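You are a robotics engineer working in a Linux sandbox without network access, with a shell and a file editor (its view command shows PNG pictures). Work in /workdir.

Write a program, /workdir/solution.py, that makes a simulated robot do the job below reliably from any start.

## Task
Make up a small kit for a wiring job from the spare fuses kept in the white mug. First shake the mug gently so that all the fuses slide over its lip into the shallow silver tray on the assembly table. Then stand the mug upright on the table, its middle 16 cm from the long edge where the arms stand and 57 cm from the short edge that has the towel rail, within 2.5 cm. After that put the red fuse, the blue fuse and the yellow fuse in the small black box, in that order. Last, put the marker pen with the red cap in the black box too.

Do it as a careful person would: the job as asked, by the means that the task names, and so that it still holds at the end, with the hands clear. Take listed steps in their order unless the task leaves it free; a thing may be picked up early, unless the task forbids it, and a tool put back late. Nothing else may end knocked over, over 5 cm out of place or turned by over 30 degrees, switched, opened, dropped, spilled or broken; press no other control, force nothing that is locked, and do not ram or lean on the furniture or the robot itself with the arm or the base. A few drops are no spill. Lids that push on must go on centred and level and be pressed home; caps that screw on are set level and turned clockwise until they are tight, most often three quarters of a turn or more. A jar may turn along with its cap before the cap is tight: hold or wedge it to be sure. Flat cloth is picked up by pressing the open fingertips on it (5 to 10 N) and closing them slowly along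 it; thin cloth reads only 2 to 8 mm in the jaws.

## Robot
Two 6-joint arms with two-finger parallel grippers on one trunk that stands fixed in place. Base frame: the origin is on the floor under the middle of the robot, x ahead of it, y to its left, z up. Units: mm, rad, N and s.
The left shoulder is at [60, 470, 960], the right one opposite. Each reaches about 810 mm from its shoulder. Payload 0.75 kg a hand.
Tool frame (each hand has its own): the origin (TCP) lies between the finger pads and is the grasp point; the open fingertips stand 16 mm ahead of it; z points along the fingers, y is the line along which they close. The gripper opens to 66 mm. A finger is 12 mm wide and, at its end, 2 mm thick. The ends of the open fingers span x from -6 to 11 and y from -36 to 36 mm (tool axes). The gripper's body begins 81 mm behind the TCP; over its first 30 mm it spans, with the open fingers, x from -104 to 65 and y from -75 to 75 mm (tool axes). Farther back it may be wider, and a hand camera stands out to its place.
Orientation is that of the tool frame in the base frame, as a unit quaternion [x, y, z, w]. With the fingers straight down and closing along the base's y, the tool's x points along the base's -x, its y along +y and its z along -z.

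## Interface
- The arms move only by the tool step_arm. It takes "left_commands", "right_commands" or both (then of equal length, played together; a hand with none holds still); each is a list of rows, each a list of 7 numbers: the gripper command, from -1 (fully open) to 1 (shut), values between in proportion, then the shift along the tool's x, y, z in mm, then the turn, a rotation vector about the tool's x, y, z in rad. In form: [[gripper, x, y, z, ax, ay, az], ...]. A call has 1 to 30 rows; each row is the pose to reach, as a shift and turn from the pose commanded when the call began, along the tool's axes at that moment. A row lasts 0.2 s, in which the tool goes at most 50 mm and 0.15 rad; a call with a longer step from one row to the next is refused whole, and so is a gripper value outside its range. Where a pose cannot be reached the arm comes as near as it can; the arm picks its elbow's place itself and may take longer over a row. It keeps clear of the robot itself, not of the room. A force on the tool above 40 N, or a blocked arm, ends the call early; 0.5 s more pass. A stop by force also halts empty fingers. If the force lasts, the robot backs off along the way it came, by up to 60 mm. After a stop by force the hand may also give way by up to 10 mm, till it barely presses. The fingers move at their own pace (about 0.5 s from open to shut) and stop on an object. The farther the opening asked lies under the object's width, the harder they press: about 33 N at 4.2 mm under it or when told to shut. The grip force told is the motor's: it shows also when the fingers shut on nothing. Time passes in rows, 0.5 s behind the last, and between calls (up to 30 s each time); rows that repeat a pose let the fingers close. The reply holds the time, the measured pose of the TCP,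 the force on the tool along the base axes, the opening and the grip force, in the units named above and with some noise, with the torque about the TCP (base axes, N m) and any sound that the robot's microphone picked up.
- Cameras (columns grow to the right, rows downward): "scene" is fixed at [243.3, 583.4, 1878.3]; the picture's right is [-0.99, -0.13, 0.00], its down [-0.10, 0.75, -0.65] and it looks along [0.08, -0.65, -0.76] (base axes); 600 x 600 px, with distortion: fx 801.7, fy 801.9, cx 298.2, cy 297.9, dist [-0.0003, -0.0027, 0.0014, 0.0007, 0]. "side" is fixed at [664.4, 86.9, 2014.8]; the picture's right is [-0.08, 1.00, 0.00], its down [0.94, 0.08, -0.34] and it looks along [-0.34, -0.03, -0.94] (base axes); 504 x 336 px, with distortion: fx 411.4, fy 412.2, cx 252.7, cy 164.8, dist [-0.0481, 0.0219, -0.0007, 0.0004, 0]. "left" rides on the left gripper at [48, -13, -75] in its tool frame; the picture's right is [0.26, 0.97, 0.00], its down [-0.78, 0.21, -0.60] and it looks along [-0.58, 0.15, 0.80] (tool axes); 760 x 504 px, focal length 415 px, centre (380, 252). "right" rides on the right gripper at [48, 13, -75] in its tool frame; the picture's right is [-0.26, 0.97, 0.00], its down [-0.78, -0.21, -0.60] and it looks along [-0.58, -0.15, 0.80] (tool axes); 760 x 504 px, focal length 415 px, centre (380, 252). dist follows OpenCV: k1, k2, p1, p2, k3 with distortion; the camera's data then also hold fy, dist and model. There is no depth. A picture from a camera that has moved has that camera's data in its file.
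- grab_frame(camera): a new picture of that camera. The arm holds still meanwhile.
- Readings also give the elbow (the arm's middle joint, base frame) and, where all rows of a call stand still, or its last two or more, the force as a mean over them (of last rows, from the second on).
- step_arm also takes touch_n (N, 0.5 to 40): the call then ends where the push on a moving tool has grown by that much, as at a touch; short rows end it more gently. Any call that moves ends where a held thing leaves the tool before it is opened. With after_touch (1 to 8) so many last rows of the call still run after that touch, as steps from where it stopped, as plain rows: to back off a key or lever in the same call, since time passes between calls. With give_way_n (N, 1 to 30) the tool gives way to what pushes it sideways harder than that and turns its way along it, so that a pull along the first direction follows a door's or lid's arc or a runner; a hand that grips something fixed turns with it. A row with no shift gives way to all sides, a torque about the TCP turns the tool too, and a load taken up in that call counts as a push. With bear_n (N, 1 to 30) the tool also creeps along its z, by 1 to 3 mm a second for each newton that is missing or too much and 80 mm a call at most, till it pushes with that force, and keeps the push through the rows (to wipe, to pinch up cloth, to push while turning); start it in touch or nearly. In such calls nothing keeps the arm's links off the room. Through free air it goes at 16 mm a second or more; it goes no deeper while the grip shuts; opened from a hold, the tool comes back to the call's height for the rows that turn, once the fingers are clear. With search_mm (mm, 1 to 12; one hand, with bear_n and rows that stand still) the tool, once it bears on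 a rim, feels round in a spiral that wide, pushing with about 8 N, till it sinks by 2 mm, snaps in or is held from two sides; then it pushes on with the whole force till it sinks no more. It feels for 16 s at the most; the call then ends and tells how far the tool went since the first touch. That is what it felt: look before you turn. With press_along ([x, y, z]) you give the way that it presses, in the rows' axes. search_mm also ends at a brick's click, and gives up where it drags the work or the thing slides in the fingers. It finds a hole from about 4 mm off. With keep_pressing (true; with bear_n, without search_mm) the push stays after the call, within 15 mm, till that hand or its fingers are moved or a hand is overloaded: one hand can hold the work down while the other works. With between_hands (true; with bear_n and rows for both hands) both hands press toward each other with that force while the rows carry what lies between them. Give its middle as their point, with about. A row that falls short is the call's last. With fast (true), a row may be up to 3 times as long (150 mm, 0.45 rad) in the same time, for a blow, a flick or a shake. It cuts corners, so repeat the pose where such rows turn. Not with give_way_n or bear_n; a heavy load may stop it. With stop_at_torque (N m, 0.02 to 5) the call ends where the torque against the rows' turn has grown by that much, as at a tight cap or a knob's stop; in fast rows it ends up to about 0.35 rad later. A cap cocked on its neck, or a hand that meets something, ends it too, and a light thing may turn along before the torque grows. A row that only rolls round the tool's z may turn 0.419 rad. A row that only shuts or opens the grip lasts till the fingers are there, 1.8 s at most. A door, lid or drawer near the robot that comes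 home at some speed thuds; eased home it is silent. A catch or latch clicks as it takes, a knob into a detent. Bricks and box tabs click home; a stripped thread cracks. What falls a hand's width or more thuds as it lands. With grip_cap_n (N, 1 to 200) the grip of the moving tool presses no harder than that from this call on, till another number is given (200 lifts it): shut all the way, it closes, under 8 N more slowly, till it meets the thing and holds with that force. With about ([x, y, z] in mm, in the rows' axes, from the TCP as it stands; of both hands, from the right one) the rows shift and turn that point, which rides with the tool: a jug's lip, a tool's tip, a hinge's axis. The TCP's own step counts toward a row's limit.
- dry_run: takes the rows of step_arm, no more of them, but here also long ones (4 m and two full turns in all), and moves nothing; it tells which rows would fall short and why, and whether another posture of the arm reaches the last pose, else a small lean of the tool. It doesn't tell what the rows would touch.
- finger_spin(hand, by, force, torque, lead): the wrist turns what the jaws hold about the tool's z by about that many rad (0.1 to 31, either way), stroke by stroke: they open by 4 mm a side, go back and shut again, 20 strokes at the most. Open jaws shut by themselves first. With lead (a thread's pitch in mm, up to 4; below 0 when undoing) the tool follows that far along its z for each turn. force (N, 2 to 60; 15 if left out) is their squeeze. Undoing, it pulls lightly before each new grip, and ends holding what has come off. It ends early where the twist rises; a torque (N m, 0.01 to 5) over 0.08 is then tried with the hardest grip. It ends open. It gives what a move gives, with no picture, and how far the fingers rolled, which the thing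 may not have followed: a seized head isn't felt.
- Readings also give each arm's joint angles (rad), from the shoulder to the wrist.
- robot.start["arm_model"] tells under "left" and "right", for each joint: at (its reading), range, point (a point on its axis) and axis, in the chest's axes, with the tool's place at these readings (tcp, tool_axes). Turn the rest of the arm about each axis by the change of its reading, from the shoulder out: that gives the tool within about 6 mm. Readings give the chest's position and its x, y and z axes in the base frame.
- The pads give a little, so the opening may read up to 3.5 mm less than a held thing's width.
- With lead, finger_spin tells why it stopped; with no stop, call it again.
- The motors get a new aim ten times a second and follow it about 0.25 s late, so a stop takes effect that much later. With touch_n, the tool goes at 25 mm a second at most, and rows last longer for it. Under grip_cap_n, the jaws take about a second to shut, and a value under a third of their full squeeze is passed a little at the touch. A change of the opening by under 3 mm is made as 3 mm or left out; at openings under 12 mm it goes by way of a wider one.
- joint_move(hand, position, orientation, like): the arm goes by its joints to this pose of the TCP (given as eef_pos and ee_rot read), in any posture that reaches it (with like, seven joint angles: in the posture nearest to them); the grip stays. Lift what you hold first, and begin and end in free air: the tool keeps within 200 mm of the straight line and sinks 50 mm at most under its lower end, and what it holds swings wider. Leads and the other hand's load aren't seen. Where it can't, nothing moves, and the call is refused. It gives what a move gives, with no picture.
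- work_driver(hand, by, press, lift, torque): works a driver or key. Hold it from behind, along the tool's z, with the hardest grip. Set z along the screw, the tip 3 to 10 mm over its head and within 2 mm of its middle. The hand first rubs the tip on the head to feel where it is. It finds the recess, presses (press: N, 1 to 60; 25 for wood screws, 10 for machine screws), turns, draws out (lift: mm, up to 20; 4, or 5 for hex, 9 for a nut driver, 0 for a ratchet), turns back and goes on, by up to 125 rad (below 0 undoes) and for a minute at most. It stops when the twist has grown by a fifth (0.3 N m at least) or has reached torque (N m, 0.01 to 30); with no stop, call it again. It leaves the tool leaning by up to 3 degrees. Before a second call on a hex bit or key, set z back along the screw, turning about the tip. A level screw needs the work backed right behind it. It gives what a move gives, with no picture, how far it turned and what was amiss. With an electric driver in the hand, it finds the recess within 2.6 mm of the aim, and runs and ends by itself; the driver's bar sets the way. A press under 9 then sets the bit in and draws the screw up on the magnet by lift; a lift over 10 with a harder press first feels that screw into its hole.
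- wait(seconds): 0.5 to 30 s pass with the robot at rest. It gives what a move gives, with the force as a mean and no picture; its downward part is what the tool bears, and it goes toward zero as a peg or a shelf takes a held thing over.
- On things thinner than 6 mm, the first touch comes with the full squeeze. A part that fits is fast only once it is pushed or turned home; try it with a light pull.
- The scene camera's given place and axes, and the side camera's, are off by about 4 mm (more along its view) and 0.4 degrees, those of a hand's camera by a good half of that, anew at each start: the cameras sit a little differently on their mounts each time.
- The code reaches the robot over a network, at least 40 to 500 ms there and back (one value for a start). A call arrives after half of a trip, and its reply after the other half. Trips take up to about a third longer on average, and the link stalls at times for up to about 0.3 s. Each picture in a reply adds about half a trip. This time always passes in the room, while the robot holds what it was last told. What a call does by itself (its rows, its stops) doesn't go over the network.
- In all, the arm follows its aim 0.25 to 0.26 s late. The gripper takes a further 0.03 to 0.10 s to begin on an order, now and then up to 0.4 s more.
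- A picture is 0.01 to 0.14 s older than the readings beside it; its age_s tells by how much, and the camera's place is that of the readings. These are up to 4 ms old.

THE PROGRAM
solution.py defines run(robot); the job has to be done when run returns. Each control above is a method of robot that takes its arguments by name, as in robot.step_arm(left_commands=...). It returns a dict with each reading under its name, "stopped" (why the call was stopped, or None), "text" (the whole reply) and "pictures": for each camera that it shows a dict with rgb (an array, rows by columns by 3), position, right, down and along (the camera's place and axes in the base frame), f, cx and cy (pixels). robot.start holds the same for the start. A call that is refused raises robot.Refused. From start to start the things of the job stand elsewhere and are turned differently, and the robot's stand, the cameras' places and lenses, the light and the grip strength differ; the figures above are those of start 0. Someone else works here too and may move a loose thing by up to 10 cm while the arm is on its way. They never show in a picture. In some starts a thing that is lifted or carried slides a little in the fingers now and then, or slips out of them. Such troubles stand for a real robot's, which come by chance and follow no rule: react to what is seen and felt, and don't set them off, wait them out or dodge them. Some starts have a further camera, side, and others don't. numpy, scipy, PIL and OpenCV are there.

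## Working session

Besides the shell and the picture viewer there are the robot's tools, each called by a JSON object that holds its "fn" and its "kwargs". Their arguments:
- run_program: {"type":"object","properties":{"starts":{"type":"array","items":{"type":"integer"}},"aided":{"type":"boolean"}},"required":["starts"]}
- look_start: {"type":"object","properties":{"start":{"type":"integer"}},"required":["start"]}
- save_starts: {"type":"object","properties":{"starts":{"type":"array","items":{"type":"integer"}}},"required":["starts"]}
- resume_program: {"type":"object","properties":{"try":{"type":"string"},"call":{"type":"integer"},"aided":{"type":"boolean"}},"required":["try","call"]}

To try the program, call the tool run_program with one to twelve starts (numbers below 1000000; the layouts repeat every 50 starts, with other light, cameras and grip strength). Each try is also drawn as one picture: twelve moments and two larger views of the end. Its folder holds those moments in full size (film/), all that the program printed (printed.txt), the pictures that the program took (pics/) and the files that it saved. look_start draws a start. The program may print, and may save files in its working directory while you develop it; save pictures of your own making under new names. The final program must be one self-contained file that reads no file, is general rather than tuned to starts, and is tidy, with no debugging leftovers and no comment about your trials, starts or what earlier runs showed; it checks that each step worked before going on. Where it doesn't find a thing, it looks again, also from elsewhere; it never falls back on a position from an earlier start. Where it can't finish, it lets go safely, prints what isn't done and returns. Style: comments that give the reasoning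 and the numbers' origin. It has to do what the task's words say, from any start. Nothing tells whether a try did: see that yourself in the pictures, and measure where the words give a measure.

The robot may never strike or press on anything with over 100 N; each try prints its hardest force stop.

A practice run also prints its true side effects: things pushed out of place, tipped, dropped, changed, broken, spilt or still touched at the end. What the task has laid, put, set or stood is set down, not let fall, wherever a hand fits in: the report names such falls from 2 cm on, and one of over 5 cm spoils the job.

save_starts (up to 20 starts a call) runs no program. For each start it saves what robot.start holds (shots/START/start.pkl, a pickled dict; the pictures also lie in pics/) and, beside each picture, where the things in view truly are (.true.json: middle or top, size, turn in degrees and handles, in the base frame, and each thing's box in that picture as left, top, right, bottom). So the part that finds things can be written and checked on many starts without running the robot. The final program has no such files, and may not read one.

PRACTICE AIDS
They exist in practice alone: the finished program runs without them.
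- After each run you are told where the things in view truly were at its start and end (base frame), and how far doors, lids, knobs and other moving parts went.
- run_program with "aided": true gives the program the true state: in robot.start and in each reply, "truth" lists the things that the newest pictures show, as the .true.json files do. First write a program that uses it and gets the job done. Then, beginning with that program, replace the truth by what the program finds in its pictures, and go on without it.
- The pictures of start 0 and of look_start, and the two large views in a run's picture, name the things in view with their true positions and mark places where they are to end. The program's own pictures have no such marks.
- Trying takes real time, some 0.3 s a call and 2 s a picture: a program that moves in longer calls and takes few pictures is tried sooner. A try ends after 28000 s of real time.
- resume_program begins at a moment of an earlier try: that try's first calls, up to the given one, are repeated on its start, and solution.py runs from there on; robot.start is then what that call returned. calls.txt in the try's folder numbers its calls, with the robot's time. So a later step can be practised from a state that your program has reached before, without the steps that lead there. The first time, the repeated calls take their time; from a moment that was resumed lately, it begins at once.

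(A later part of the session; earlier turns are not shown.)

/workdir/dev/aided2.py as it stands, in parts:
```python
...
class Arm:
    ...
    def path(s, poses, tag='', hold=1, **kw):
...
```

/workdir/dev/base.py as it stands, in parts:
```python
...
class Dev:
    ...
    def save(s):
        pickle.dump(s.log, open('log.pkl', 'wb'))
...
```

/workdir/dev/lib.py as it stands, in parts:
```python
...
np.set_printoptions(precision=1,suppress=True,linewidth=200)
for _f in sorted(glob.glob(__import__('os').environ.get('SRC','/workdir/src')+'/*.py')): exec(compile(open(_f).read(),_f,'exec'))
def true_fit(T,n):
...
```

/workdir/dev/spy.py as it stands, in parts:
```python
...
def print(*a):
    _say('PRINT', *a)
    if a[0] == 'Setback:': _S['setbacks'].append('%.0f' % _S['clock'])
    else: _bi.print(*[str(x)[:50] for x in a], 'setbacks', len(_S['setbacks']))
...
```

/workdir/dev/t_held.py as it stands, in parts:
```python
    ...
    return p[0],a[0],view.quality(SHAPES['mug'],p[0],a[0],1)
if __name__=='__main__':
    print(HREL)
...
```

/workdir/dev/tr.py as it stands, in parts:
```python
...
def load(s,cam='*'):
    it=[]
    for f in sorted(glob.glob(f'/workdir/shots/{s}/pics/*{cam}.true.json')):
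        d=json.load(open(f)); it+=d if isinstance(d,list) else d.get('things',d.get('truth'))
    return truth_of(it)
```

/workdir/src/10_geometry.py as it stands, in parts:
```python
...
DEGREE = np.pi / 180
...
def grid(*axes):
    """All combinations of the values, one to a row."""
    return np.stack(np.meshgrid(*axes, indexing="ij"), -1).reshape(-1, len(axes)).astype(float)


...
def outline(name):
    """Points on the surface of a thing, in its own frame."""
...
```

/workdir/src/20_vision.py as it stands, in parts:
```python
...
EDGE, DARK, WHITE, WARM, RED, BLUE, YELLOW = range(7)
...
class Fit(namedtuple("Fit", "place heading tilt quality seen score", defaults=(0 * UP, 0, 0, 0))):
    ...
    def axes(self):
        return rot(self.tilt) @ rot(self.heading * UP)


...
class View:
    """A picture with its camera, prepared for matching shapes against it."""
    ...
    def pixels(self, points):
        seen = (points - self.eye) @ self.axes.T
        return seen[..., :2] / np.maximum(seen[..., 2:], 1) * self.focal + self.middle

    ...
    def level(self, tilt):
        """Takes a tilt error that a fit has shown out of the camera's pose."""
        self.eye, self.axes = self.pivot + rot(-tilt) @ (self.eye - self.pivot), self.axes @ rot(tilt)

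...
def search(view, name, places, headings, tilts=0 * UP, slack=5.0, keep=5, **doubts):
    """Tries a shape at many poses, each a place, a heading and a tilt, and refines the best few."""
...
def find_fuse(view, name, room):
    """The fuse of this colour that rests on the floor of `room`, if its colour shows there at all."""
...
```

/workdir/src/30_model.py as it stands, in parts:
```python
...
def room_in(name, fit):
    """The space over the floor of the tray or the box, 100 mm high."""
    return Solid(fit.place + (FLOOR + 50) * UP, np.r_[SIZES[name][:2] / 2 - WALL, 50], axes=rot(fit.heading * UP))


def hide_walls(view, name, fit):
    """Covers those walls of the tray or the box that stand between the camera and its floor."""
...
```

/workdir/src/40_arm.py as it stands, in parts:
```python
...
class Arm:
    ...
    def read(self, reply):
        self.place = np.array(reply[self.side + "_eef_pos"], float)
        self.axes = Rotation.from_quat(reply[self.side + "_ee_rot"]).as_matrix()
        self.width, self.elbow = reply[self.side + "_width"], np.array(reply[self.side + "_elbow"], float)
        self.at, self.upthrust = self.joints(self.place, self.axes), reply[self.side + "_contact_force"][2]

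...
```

View /workdir/runs/039_start1009/film.png

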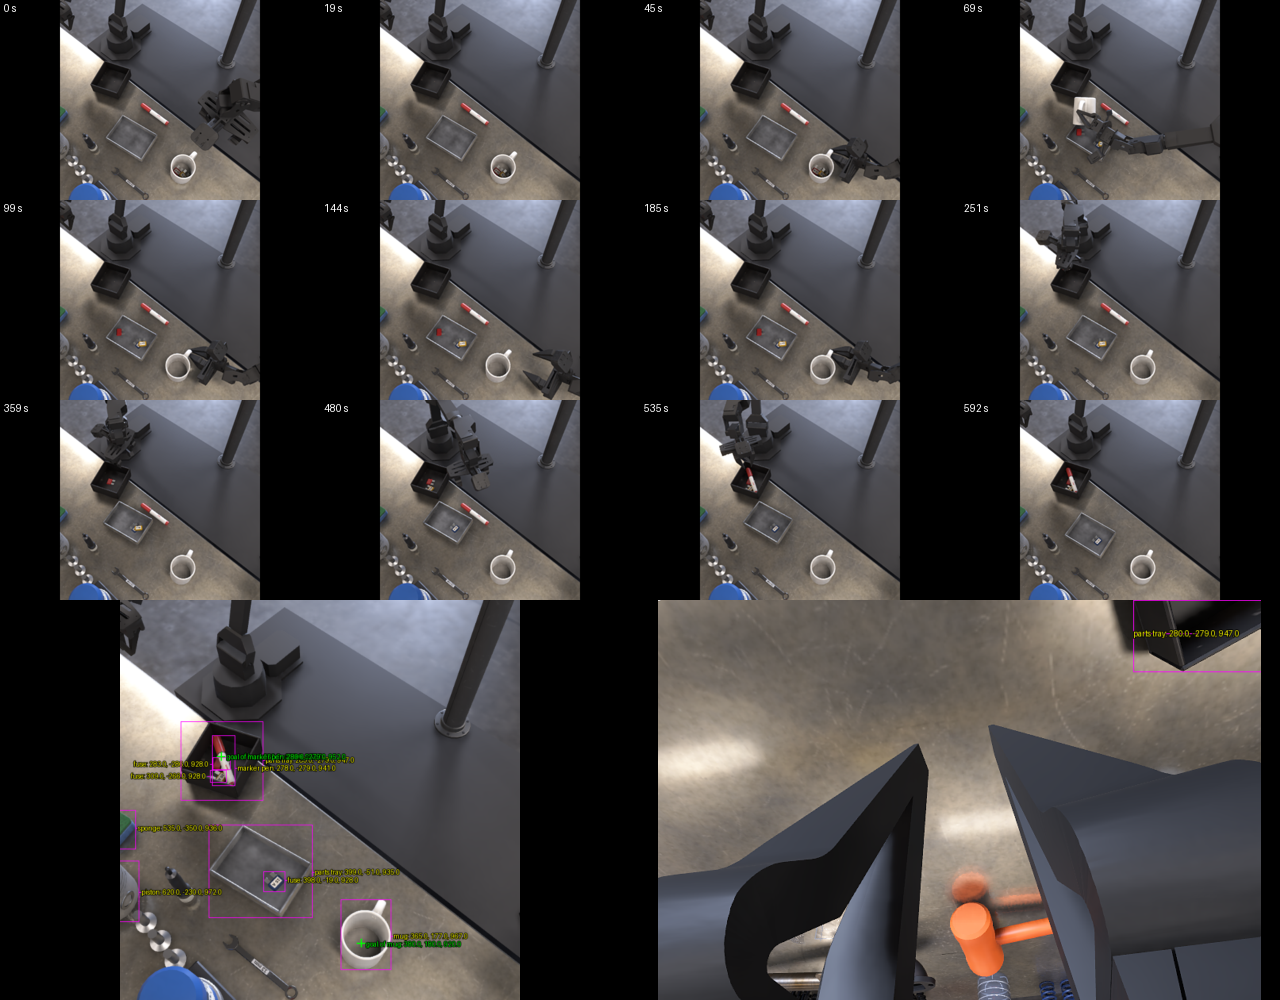

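```bash
cd /workdir && ls runs/039_start1009/pics | grep png | paste - - - - - - - -; grep -c . runs/039_start1009/calls.txt; grep grab runs/039_start1009/calls.txt | awk '{printf "%s:%s ", $1,$2}'; sed -n 1,338p src/20_vision.py
```

```text
000_left.png	000_right.png	000_scene.png	000_side.png	002_scene.png	003_side.png	004_scene.png	007_left.png
009_left.png	012_scene.png	013_scene.png	015_left.png	020_left.png	023_left.png	034_left.png	039_scene.png
041_scene.png	043_scene.png	045_scene.png	048_scene.png	054_left.png	078_right.png	081_scene.png	084_left.png
089_left.png	091_left.png	102_left.png	104_left.png	125_scene.png	127_right.png	130_right.png	135_right.png
137_right.png	150_right.png	152_right.png	172_right.png	174_right.png	177_right.png	179_right.png	184_right.png
186_right.png	200_right.png	205_right.png	211_right.png	214_right.png	216_right.png	221_right.png	223_right.png
235_right.png	237_right.png	256_right.png	257_right.png	260_right.png	264_right.png	266_right.png	278_right.png
280_right.png	298_right.png	300_right.png	302_right.png	306_right.png	308_right.png	321_scene.png	
282
2:2.8 3:3.7 4:4.2 6:9.4 8:12.9 10:16.9 11:19.3 13:23.1 17:31.0 19:34.5 28:48.3 31:56.9 33:60.8 35:64.9 37:69.2 39:74.6 43:87.8 62:120.8 64:132.9 67:139.4 71:147.2 73:150.6 82:164.7 84:167.4 102:197.1 104:201.3 106:208.0 110:226.8 112:230.4 123:253.0 125:255.6 143:285.6 145:294.0 147:302.9 149:311.9 153:319.2 155:321.9 168:347.6 172:361.6 178:372.9 180:379.8 182:388.6 186:405.1 188:408.2 199:430.9 201:433.4 219:461.7 220:469.4 222:480.1 226:487.0 228:489.9 239:508.6 241:511.9 258:539.6 260:549.9 262:553.6 266:559.7 268:562.9 280:586.7 

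# ------------------------------------------------------------------------- matching outlines

# What a mark on a shape asks of its pixel: an edge, or a colour. A negative kind asks for its absence.
EDGE, DARK, WHITE, WARM, RED, BLUE, YELLOW = range(7)
FUSES = {"red fuse": RED, "blue fuse": BLUE, "yellow fuse": YELLOW}    # in the task's order
LOOSE = (*FUSES, "pen")                       # these may lie any way; the rest stand upright
BINS = 12                                     # edge directions are told apart in steps of 15 degrees
NEUTRAL, LIKELY = 0.4, 0.7                    # how well a mark fits on clutter, and on the true thing


class Fit(namedtuple("Fit", "place heading tilt quality seen score", defaults=(0 * UP, 0, 0, 0))):
    """A shape found in a view, with how well the marks in view fit (0 to 1), their share of all
    marks, and both as one score. The tilt (a rotation vector) is a fuse's or the pen's own; for a
    thing that stands on the table it is the camera's error."""

    @property
    def axes(self):
        return rot(self.tilt) @ rot(self.heading * UP)


def line(points, spacing=8.0, radius=0.0, facing=(0, 0, 0), kind=EDGE, weight=1.0):
    """Marks along a polyline, as rows of point, tangent, facing, radius, kind and weight."""
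    points = np.array(points, float)
    steps = length(np.diff(points, axis=0))
    ends = np.r_[0, np.cumsum(steps)]
    count = max(1, round(ends[-1] / spacing))
    marks = []
    for along in (np.arange(count) + 0.5) * ends[-1] / count:
        i = np.searchsorted(ends, along) - 1
        tangent = (points[i + 1] - points[i]) / steps[i]
        marks.append([*(points[i] + tangent * (along - ends[i])), *tangent, *facing, radius, kind, weight])
    return np.array(marks)


def tube(points, radius, spacing=8.0, **more):
    """Both outlines of a round bar."""
    return np.vstack([line(points, spacing, side * radius, **more) for side in (-1, 1)])


def ring(radius, height, count=24, outward=False, **more):
    """A level circle; one that faces outward shows on its near side only."""
    marks = line([radius * flat(a) + height * UP for a in np.linspace(0, 2 * np.pi, 5 * count + 1)],
                 2 * np.pi * radius / count, **more)
    marks[:, 6:8] = outward * marks[:, :2] / radius
    return marks


def open_box(size):
    """Rim, foot and floor edges of a tray; the lower ones show from one side only."""
    marks = []
    for quarter in range(4):
        out, along = flat(quarter * np.pi / 2), flat((quarter + 1) * np.pi / 2)
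        half = (abs(along) @ size / 2 - WALL) * along
        for inset, height, facing, weight in ((0, size[2], 0, 1), (WALL, size[2], 0, 1),
                                              (0, 0, 1, 0.5), (WALL, FLOOR, -1, 0.5)):
            middle = (abs(out) @ size / 2 - inset) * out + height * UP
            marks.append(line([middle - half, middle + half], 14, facing=facing * out, weight=weight))
    return np.vstack(marks)


def fuse_shape(colour):
    """The chamfered slab shows the outer outline of a round bar laid along its rim, with its colour
    just inside that and not outside. The label's edge shows on the face toward the camera."""
    x, y, _ = FUSE_BODY / 2 - 4.1
    rim = np.array([(x, y, 0), (x, -y, 0), (-x, -y, 0), (-x, y, 0), (x, y, 0)])
    marks = [line(rim, 2.5, 3.9), line(rim, 2.5, 2.2, kind=colour, weight=0.6),
             line(rim, 2.5, 5.5, kind=-colour, weight=0.6)]
    for face, x in ((UP, -11.8), (-UP, 4.1)):
        blade = [(x, 13, 0), (x, 10 + BLADE, 0), (x + 7.7, 10 + BLADE, 0), (x + 7.7, 13, 0)]
        marks += [line(rim + 4 * face + 0.5 * np.sign(rim), 4, facing=face, weight=0.5),
                  line(blade[:2], 3, weight=0.5), line(blade[2:], 3, weight=0.5),
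                  line(blade[1:3], 3, facing=UP), line(blade[1:3], 3, facing=-UP)]
    return np.vstack(marks)


def pen_shape():
    """From its +x end: the red cap, a black band, the white barrel and a short red plug."""
    bands = [line([(x, radius * np.sin(a), radius * np.cos(a)) for a in np.linspace(-1, 1, 7)], 4)
             for x, radius in ((67, 7.5), (21, 9), (17.5, 8.5), (-60, 8.3), (-67, 7))]
    return np.vstack([*bands, tube([(22, 0, 0), (64, 0, 0)], 9, 6), tube([(-60, 0, 0), (18, 0, 0)], 8.3, weight=0.7),
                      line([(25, 0, 8), (63, 0, 8)], kind=RED, weight=3),
                      tube([(26, 0, 0), (64, 0, 0)], 15, 20, kind=-RED),
                      line([(-64, 0, 7), (-63, 0, 7)], kind=RED, weight=2),
                      line([(-54, 0, 8), (14, 0, 8)], 12, kind=WHITE, weight=1.5)])


SHAPES = {
    **{name: fuse_shape(colour) for name, colour in FUSES.items()},
    "tray": open_box(TRAY_SIZE),
    "box": np.vstack([open_box(BOX_SIZE), ring(45, 50, 12, kind=DARK, weight=2)]),
    "mug": np.vstack([ring(39.5, 95), ring(35.3, 94.5, weight=0.5), ring(38, 2, outward=True),
                      tube([(0, 0, 5), (0, 0, 85)], MUG_RADIUS, 7), tube(HANDLE, 4.5, 6),
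                      line(HANDLE, kind=WHITE), ring(37, 94, 12, kind=WHITE, weight=2)]),
    "pen": pen_shape(),
    # The table lies toward +x of its long edge and toward -y of the short edge with the towel rail.
    # Its top is warmer in colour than the floor.
    "edge": line([(0, -500, 0), (0, 500, 0)]),
    "corner": np.vstack([line([(0, -200, 0), (0, 0, 0), (200, 0, 0)], 5),
                         line([(15, -200, 0), (15, -15, 0), (100, -15, 0)], 10, kind=WARM),
                         line([(-30, -200, 0), (-30, 15, 0), (25, 15, 0)], 10, kind=-WARM)]),
}


class View:
    """A picture with its camera, prepared for matching shapes against it."""

    def __init__(self, picture, hand=None):
        """`hand` is the TCP, the axes and the opening of the hand that carries the camera."""
        self.rgb = np.ascontiguousarray(picture["rgb"])
        self.eye = np.array(picture["position"], float)
        self.axes = np.array([picture["right"], picture["down"], picture["along"]], float)
        self.focal = np.array([picture["f"], picture.get("fy", picture["f"])], np.float32)
        self.middle = np.array([picture["cx"], picture["cy"]], np.float32)
        if "dist" in picture:
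            lens = np.vstack([np.c_[np.diag(self.focal), self.middle], UP])
            self.rgb = cv2.undistort(self.rgb, lens, np.array(picture["dist"], float))
        self.open = np.zeros(self.rgb.shape[:2], np.uint8)
        self.open[2:-2, 2:-2] = 1
        self.on_hand, self.pivot = bool(hand), hand[0] if hand else self.eye
        for finger in finger_corners(hand[2]) if hand else ():
            for i in range(3):
                self.cover(self.pivot + finger[i:i + 2].reshape(-1, 3) @ hand[1].T)
        # In logarithms, contrasts and colours don't depend on the brightness; 12 keeps grain down.
        self.logs = np.log(cv2.GaussianBlur(self.rgb.astype(np.float32), (0, 0), 0.8) + 12)
        self.gaps = self.edge_gaps()
        red, green, blue = np.moveaxis(self.logs, 2, 0)
        light = np.exp(self.logs.mean(axis=2)) - 12
        cast = max(np.median(blue - red), -0.1)    # the blue fuse is dull enough for it to matter
        self.colours = np.array([
            0 * light, ramp(light, 95, 55), ramp(light, 100, 160) * ramp(np.ptp(self.logs, axis=2), 0.45, 0.25),
            ramp(red - blue, -0.25, 0.5), ramp(red - green - abs(green - blue), 0.2, 0.65),
            ramp(blue - red - cast, 0.14, 0.42), ramp(green - blue, 0.35, 0.8)])

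    def pixels(self, points):
        seen = (points - self.eye) @ self.axes.T
        return seen[..., :2] / np.maximum(seen[..., 2:], 1) * self.focal + self.middle

    def on_level(self, pixels, height):
        """The points at this height that show at these pixels."""
        rays = np.c_[(pixels - self.middle) / self.focal, np.ones(len(pixels))] @ self.axes
        return self.eye + rays * (height - self.eye[2]) / np.minimum(rays[:, 2:], -1e-3)

    def level(self, tilt):
        """Takes a tilt error that a fit has shown out of the camera's pose."""
        self.eye, self.axes = self.pivot + rot(-tilt) @ (self.eye - self.pivot), self.axes @ rot(tilt)

    def cover(self, points, margin=5):
        """Marks the outline of these points as hidden."""
        hull = cv2.convexHull(np.clip(self.pixels(points), -8000, 8000).astype(np.int32))
        cv2.fillConvexPoly(self.open, hull, 0)
        cv2.polylines(self.open, [hull], True, 0, 2 * margin)

    def paint_over(self, colour, place):
        """Fills in a fuse's white label from its coloured border. From aside only an L of that shows,
        which is made whole by mirroring it through the middle of its longest chord."""
        _, patches = cv2.connectedComponents((self.colours[colour] * self.open > 0.6).astype(np.uint8))
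        pixels = np.argwhere(patches)[:, ::-1]
        pixels = pixels[length(self.on_level(pixels, place[2]) - place) < 28]
        if len(pixels):
            patch = patches[pixels[:, 1], pixels[:, 0]]
            hull = cv2.convexHull(pixels[patch == np.bincount(patch).argmax()])[:, 0]
            i, j = divmod(length(hull[:, None] - hull).argmax(), len(hull))
            whole = cv2.convexHull(np.vstack([hull, hull[i] + hull[j] - hull]))
            lopsided = cv2.contourArea(whole) > 1.2 * cv2.contourArea(hull)
            cv2.fillConvexPoly(self.colours[colour], whole if lopsided else hull, 1)

    def edge_gaps(self):
        """For each direction, every pixel's distance to the nearest edge that runs that way."""
        slopes = [cv2.Sobel(self.logs, cv2.CV_32F, *order) for order in ((1, 0), (0, 1))]
        strength = np.hypot(*slopes)
        best = strength.argmax(axis=2)[..., None]
        dx, dy = ((1000 * np.take_along_axis(slope, best, 2)[..., 0]).astype(np.int16) for slope in slopes)
        level = 1000 * max(0.12, 2.5 * np.median(strength.max(axis=2)))    # well over the grain
        edges = (cv2.Canny(dx, dy, 0.6 * level, level, L2gradient=True) > 0) & (self.open > 0)
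        direction = np.arctan2(dx, -dy) * BINS / np.pi
        others = (~edges | (abs(wrap(direction - k, BINS)) > 1) for k in range(BINS))
        return np.array([cv2.distanceTransform(other.astype(np.uint8), cv2.DIST_L2, 3) for other in others])

    def match(self, marks, places, axes, slack, hidden=NEUTRAL):
        """For each pose, how well the marks fit to within `slack` mm, and the share of them in view.
        A mark that something else hides counts as `hidden`."""
        marks = marks.astype(np.float32)
        axes = (self.axes @ axes).astype(np.float32)
        at, tangent, facing = (np.moveaxis(axes @ marks[:, i:i + 3].T, 1, 0) for i in (0, 3, 6))
        origins = ((places - self.eye) @ self.axes.T).astype(np.float32)
        at = at + origins.T[..., None]
        shown = (facing * at).sum(axis=0) <= -0.2 * marks[:, 6:9].any(axis=1) * at[2]    # not edge-on
        kind, weight = marks[:, 10].astype(int), marks[:, 11] / marks[:, 11].sum()
        if marks[:, 9].any():    # move such marks from the bar's axis to where the line of sight grazes it
            radius = np.outer(-np.sign((axes[..., 2] * origins).sum(axis=1)), marks[:, 9])    # from below, sides swap
            side = np.cross(tangent, at, axis=0)
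            square = (side * side).sum(axis=0) + 1
            at = (at + np.cross(tangent, side, axis=0) * radius ** 2 / square
                  + side * radius * np.sqrt(np.maximum(1 - radius ** 2 / square, 0.1) / square))
        depth = np.maximum(at[2], 1)
        x, y = at[0] / depth, at[1] / depth
        rows, columns = self.open.shape
        u = np.clip(x * self.focal[0] + self.middle[0], 0, columns - 1).astype(int)
        v = np.clip(y * self.focal[1] + self.middle[1], 0, rows - 1).astype(int)
        seen = shown & (self.open[v, u] > 0) & (depth > 1)
        direction = np.arctan2(tangent[1] - y * tangent[2], tangent[0] - x * tangent[2])
        gap = self.gaps[np.rint(direction * BINS / np.pi).astype(int) % BINS, v, u]
        fit = np.where(kind == EDGE, 1 / (1 + (gap / (0.7 + slack * self.focal[0] / depth)) ** 2),
                       abs(self.colours[abs(kind), v, u] - (kind < 0)))
        return np.where(seen, fit, np.where(shown, hidden, NEUTRAL)) @ weight, seen @ weight

    def quality(self, marks, place, axes, slack):
        """The same for one pose, counting only the marks in view."""
        (fit,), (seen,) = self.match(marks, place[None], axes[None], slack)
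        return NEUTRAL + (fit - NEUTRAL) / max(seen, 0.1), seen


def climb(score, start, spread, slacks, count=400):
    """Cross-entropy search for the best score near `start`; `spread` holds the first steps as rows."""
    best = start
    for slack in slacks:
        tries = np.vstack([best, start + RANDOM.normal(size=(count, len(spread))) @ spread])
        elite = tries[np.argsort(-score(tries, slack))[:count // 6]]
        best, spread = elite[0], (elite - start) / np.sqrt(len(elite))
        start = elite.mean(axis=0)
    return best


def refine(view, name, guess, shift=10.0, turn=6 * DEGREE, lift=5.0, tilt=2.5 * DEGREE, room=None, rough=False):
    """Fits a shape near `guess`, which may be off by about the amounts given.

    A hand's camera is truly tilted about the TCP, which makes standing things seem to lean. That
    tilt is fitted along, and the place returned is where the TCP must read to be at the thing.
    Fuses and the pen may truly lean; a fuse stays within its `room`, and hardly higher than on
    another. A `rough` guess comes from a search: it is only climbed from, and counts as more
    likely to lie flat than to lean as guessed.
    """
    marks, loose, free = SHAPES[name], name in LOOSE, float(view.on_hand)
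    pivot, likely_tilt = guess.place if loose else view.pivot, 0 * UP if rough else guess.tilt
    hidden = NEUTRAL if rough and name not in FUSES else LIKELY    # else a partly hidden thing is drawn into view
    start = np.r_[pivot + rot(guess.tilt) @ (guess.place - pivot), guess.heading, guess.tilt[:2]]
    scales = np.array([shift, shift, free * lift, turn, free * tilt, free * tilt])
    spread = np.vstack([np.diag(np.minimum(scales * [1, 1, 1, 1, 1.5, 1.5], [3, 3, 2, 0.15, 0.25, 0.25])),
                        np.r_[free * 0.025 * (guess.place - view.eye), 0, 0, 0]])

    def unpack(tries):
        tilts = tries[:, 4:] @ np.eye(2, 3)
        places = tries[:, :3] if loose else pivot + turned(rot(-tilts), tries[:, :3] - pivot)
        return places, tilts, rot(tilts) @ rot(tries[:, 3:4] * UP)

    def score(tries, slack):
        places, tilts, axes = unpack(tries)
        errors = np.c_[(places - guess.place) / [shift, shift, lift], (tries[:, 3] - guess.heading) / turn,
                       length(tilts - likely_tilt) / tilt * (not (rough and name in FUSES))]
        doubt = np.log1p(errors ** 2 / 2).sum(axis=1)
        if name in FUSES:    # most rest squarely on a face, and some on an edge
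            lean = np.arccos(abs(axes[:, 2]).max(axis=1).clip(0, 1))
            doubt += 2.5 * ramp(lean, 2 * DEGREE, 12 * DEGREE) + 1.25 * (abs(axes[:, 2, 2]) < 0.7)
        if room:
            corners = places[:, None] + outline(name) @ np.swapaxes(axes, 1, 2)
            height = corners[..., 2].min(axis=1) - (room.middle[2] - room.half[2])
            outside = gap(room, corners).max(axis=1)
            doubt += np.maximum([outside - 5, -height - 1, (height - FUSE_BODY[2]) / 3], 0).sum(axis=0)
        return view.match(marks, tries[:, :3], axes, slack, hidden)[0] - 0.012 * doubt

    tries = start[None] if rough else start + RANDOM.normal(size=(2000, 6)) * scales
    slacks = np.geomspace(3, 0.5, 16 if free else 8) * (0.5 if name in FUSES else 1)
    tries = tries[np.argsort(-score(tries, slacks[0]))[:4]]
    tries[-1] = start
    tops = np.array([climb(score, one, spread, slacks) for one in tries])
    best = tops[[score(tops, 2 * slacks[-1]).argmax()]]
    places, tilts, axes = unpack(best)
    quality, seen = view.quality(marks, best[0, :3], axes[0], 2 * slacks[-1])
    if name in FUSES:    # they differ in nothing but colour
        quality = min(quality, 0.4 + view.quality(marks[marks[:, 10] > 0], best[0, :3], axes[0], 1)[0])
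    return Fit(places[0], best[0, 3], tilts[0], quality, seen, score(best, 2 * slacks[-1])[0])


def search(view, name, places, headings, tilts=0 * UP, slack=5.0, keep=5, **doubts):
    """Tries a shape at many poses, each a place, a heading and a tilt, and refines the best few."""
    tries = np.c_[places, headings, np.broadcast_to(tilts, places.shape)]
    for step, share in ((5 if len(tries) > 8000 else 1, 0.08), (1, 0.3)):
        scores = [view.match(SHAPES[name][::step], part[:, :3], rot(part[:, 4:]) @ rot(part[:, 3:4] * UP), slack)[0]
                  for part in np.array_split(tries, len(tries) // 2000 + 1)]
        tries = tries[np.argsort(-np.concatenate(scores))[:max(200, int(share * len(tries)))]]
    fits = []
    while len(tries) and len(fits) < keep:
        guess = Fit(tries[0, :3], tries[0, 3], tries[0, 4:])
        fits.append(refine(view, name, guess, 30, 30 * DEGREE, rough=True, **doubts))
        apart = tries - tries[0]
        tries = tries[(length(apart[:, :2]) > 14) | (abs(wrap(apart[:, 3])) > 0.3) | (length(apart[:, 4:]) > 0.3)]
    return max(fits, key=lambda fit: fit.score)


def find_fuse(view, name, room):
    """The fuse of this colour that rests on the floor of `room`, if its colour shows there at all."""
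    floor, (rows, columns) = room.middle[2] - room.half[2], view.open.shape
    pixels = grid(range(0, columns, 3), range(0, rows, 3)).astype(int)
    points = view.on_level(pixels, floor + FUSE_BODY[2])
    colour = (view.colours[FUSES[name]] * view.open)[pixels[:, 1], pixels[:, 0]] * (gap(room, points) < 15)
    strongest = np.argsort(-colour)[:600]
    points, colour = points[strongest], np.maximum(colour[strongest] - 0.4, 0)
    if colour.sum() < 1:
        return None
    near = length(points[:, None] - points) < 20
    middle = np.average(points, axis=0, weights=colour * near[(near @ colour).argmax()])
    view.paint_over(FUSES[name], middle)
    fits = []
    for lean, ways in ((0, 1), (30, 6), (60, 8), (90, 10)):    # from lying flat to standing on edge
        x, y, heading, way = grid(range(-8, 9, 4), range(-8, 9, 4), range(0, 360, 20), np.arange(ways) * 360 / ways).T
        tilts = lean * DEGREE * flat(way * DEGREE)
        lowest = ((rot(tilts) @ rot(np.outer(heading * DEGREE, UP)))[:, 2] @ outline(name).T).min(axis=1, keepdims=True)
        places = view.on_level(view.pixels(middle[None]), floor - lowest) + np.c_[x, y, 0 * x]
        fits.append(search(view, name, places, heading * DEGREE, tilts, 1.5, 3, lift=3.0, tilt=6 * DEGREE, room=room))
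    return max((fit for fit in fits if fit.seen > 0.3), key=lambda fit: fit.score, default=None)


def find_long_edge(view):
    """The table's near edge. The stand has edges along it, but no straight metre lies farther out."""
    tries = grid(np.arange(150, 520, 2), [0], [TABLE], np.arange(-10, 10, 0.25) * DEGREE)
    fit, seen = view.match(SHAPES["edge"], tries[:, :3], rot(tries[:, 3:] * UP), 1.5)
    quality = NEUTRAL + (fit - NEUTRAL) / np.maximum(seen, 0.4)
    quality *= abs(tries[:, 3] - tries[quality.argmax(), 3]) < 0.8 * DEGREE    # they are all parallel
    outermost = tries[quality > 0.72 * quality.max(), 0].max()
    best = np.argmax(quality * (tries[:, 0] > outermost - 12))
    return Fit(tries[best, :3], tries[best, 3], quality=quality[best])


def mount_error(picture, tcp, axes, opening):
    """How far the fingers show from where they should (tool axes), and the score of that fit."""
    marks = []
    for tip, root in finger_corners(opening)[:, :2]:
        marks += [line([tip[0], tip[1]], 2), line([tip[0], root[0]], 4), line([tip[2], root[2]], 4)]
    view, marks = View(picture), np.vstack(marks)

    def score(shifts, slack):
        fit = view.match(marks, tcp + shifts @ axes.T, np.tile(axes, (len(shifts), 1, 1)), slack)[0]
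        return fit - 0.001 * length(shifts) ** 2

    shift = climb(score, np.zeros(3), 2.5 * np.eye(3), np.geomspace(2, 0.2, 10))
    return shift, score(shift[None], 0.3)[0]
```

```bash
cd /workdir && python - <<'E'
from PIL import Image, ImageDraw
ns=[78,127,130,172,174,177,179,184,186,200,205,211,214,216,221,256,257,260]
W,H=380,252
im=Image.new('RGB',(W*4,H*5))
for i,n in enumerate(ns):
    a=Image.open(f'runs/039_start1009/pics/{n:03d}_right.png').convert('RGB').resize((W,H)); ImageDraw.Draw(a).text((3,3),str(n),fill=(0,255,0)); im.paste(a,((i%4)*W,(i//4)*H))
im.save('v/a.png')
E
cat runs/039_start1009/pics/205_right.json
```

```text
{"position": [214.9, -211.7, 1096.1], "right": [0.9983, -0.053, -0.0215], "down": [-0.0277, -0.7775, 0.6283], "along": [-0.05, -0.6266, -0.7777], "f": 414.9, "cx": 380.0, "cy": 252.0, "age_s": 0.034}
```

View /workdir/v/a.png

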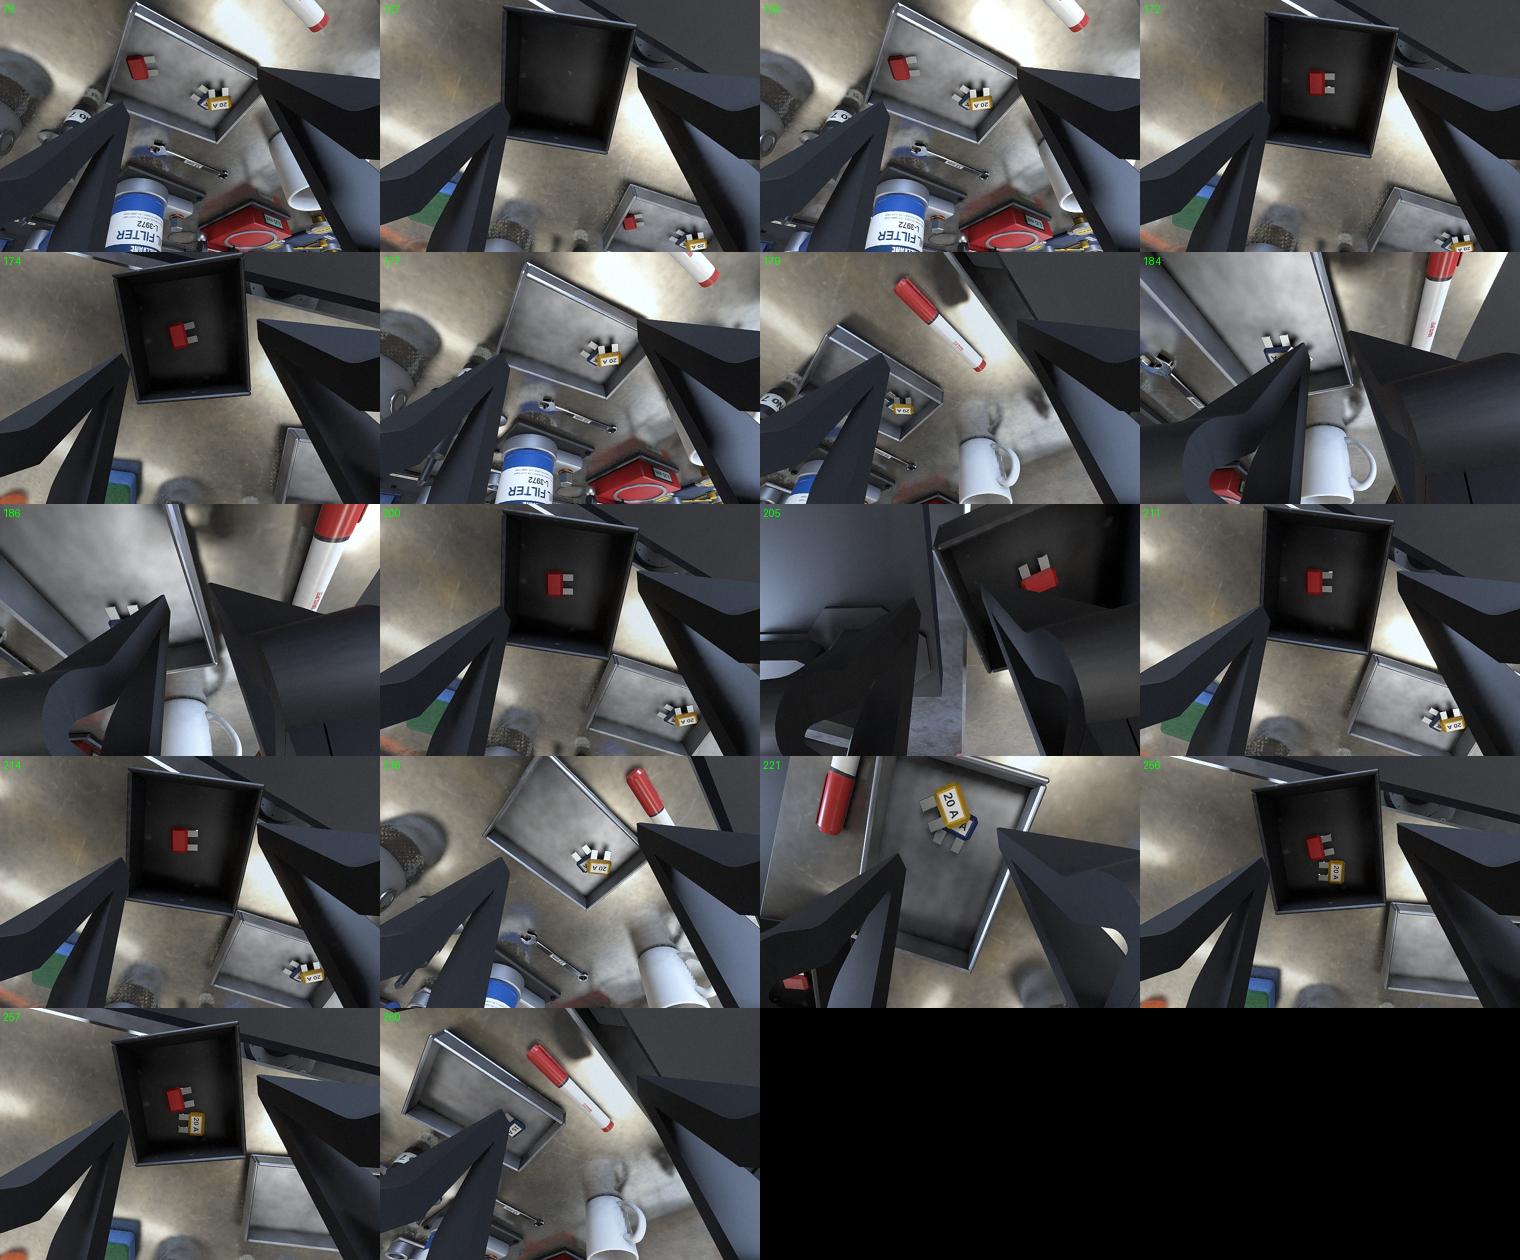

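```bash
cd /workdir && export OMP_NUM_THREADS=1 OPENBLAS_NUM_THREADS=1; cat dev/rl.py; cat > dev/t_fp.py <<'E'
import sys, json, numpy as np, cv2
from PIL import Image
sys.path.insert(0,'/workdir')
src=''.join(open(f'/workdir/src/{f}').read() for f in sorted(__import__('os').listdir('/workdir/src')) if f.endswith('.py'))
exec(src)
def pic(run,n,side='right'):
    d=json.load(open(f'/workdir/runs/{run}/pics/{n:03d}_{side}.json')); d['rgb']=np.array(Image.open(f'/workdir/runs/{run}/pics/{n:03d}_{side}.png').convert('RGB')); return d
def hand_view(run,n,side='right',width=66):
    d=pic(run,n,side); s=1 if side=='right' else -1
    E=np.array([[-0.26*s,0.97,0],[-0.78,-0.21*s,-0.6],[-0.58,-0.15*s,0.8]]); u,_,vt=np.linalg.svd(E); E=u@vt
    C=np.array([d['right'],d['down'],d['along']]); axes=C.T@E; tcp=np.array(d['position'])-axes@[48,13*s,-75]
    return View(d,(tcp,axes,width))
if __name__=='__main__':
  tiles=[]
  for n in (127,172,174,200,211,214,256):
    v=hand_view('039_start1009',n)
    t=grid(range(-24,25,8),range(-24,25,8),[0],np.arange(0,180,10)*DEGREE)+[280,-279,920,0]
    box=search(v,'box',t[:,:3],t[:,3]); v.level(box.tilt); hide_walls(v,'box',box)
    raw=v.colours[BLUE].copy()
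    f=find_fuse(v,'blue fuse',room_in('box',box))
    print(n,box.place.round(),round(box.quality,2),f and (f.place.round(),np.degrees(f.tilt).round(),round(f.quality,2),round(f.seen,2),round(f.score,2)))
    if n in (200,211):
        im=v.rgb.copy(); im=np.clip(im*2.0,0,255).astype(np.uint8)
        if f:
            for p in v.pixels(f.place+outline('blue fuse')@f.axes.T): cv2.circle(im,tuple(int(x) for x in p),1,(0,255,0),-1)
        g=lambda a:np.repeat((a*255).astype(np.uint8)[...,None],3,2)
        tiles.append(np.hstack([x[:340,200:580] for x in (im,g(raw*v.open),g(v.colours[BLUE]*v.open))]))
  Image.fromarray(np.vstack(tiles)).save('/workdir/v/a.png')
E
python dev/t_fp.py
```

```text
from lib import *
def fits(run):
    png=None
    try: L=pickle.load(open(f'/workdir/runs/{run}/fits.pkl','rb'))
    except Exception: L=[]
    for e in L:
        if e['png'] is not None: png=e['png']
        e['png']=png; e['things']={n:Fit(*x) for n,x in e['things'].items()}; e['fit']=Fit(*e['fit']); e['run']=run
        yield e
def view(e):
    rgb=cv2.imdecode(e['png'],1)
    v=View(dict(rgb=rgb,position=e['eye'],right=e['axes'][0],down=e['axes'][1],along=e['axes'][2],f=e['focal'][0],fy=e['focal'][1],cx=e['middle'][0],cy=e['middle'][1]))
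    v.open=np.unpackbits(e['open'])[:v.open.size].reshape(v.open.shape).copy(); v.pivot,v.on_hand=e['pivot'],e['on_hand']; v.gaps=v.edge_gaps()
    return v
127 [ 282. -279.  918.] 0.94 (array([ 209., -253.,  940.]), array([ 30., -80.,   0.]), np.float64(0.4), np.float32(0.69), np.float64(0.55))
172 [ 283. -278.  916.] 0.95 (array([ 213., -245.,  936.]), array([83., 20.,  0.]), np.float64(0.4), np.float32(0.84), np.float64(0.55))
174 [ 284. -279.  917.] 0.93 (array([ 342., -252.,  953.]), array([ 36., -88.,   0.]), np.float64(0.69), np.float32(0.84), np.float64(0.55))
200 [ 283. -278.  918.] 0.94 (array([ 213., -256.,  939.]), array([ 23., -82.,   0.]), np.float64(0.4), np.float32(0.69), np.float64(0.54))
211 [ 282. -278.  917.] 0.93 (array([ 336., -265.,  938.]), array([ 3., 51.,  0.]), np.float64(0.4), np.float32(0.84), np.float64(0.52))
214 [ 282. -279.  917.] 0.95 (array([ 215., -282.,  945.]), array([-30.,  85.,   0.]), np.float64(0.47), np.float32(0.69), np.float64(0.54))
256 [ 279. -281.  918.] 0.92 (array([ 333., -269.,  941.]), array([-40.,  45.,   0.]), np.float64(0.4), np.float32(0.84), np.float64(0.54))
```

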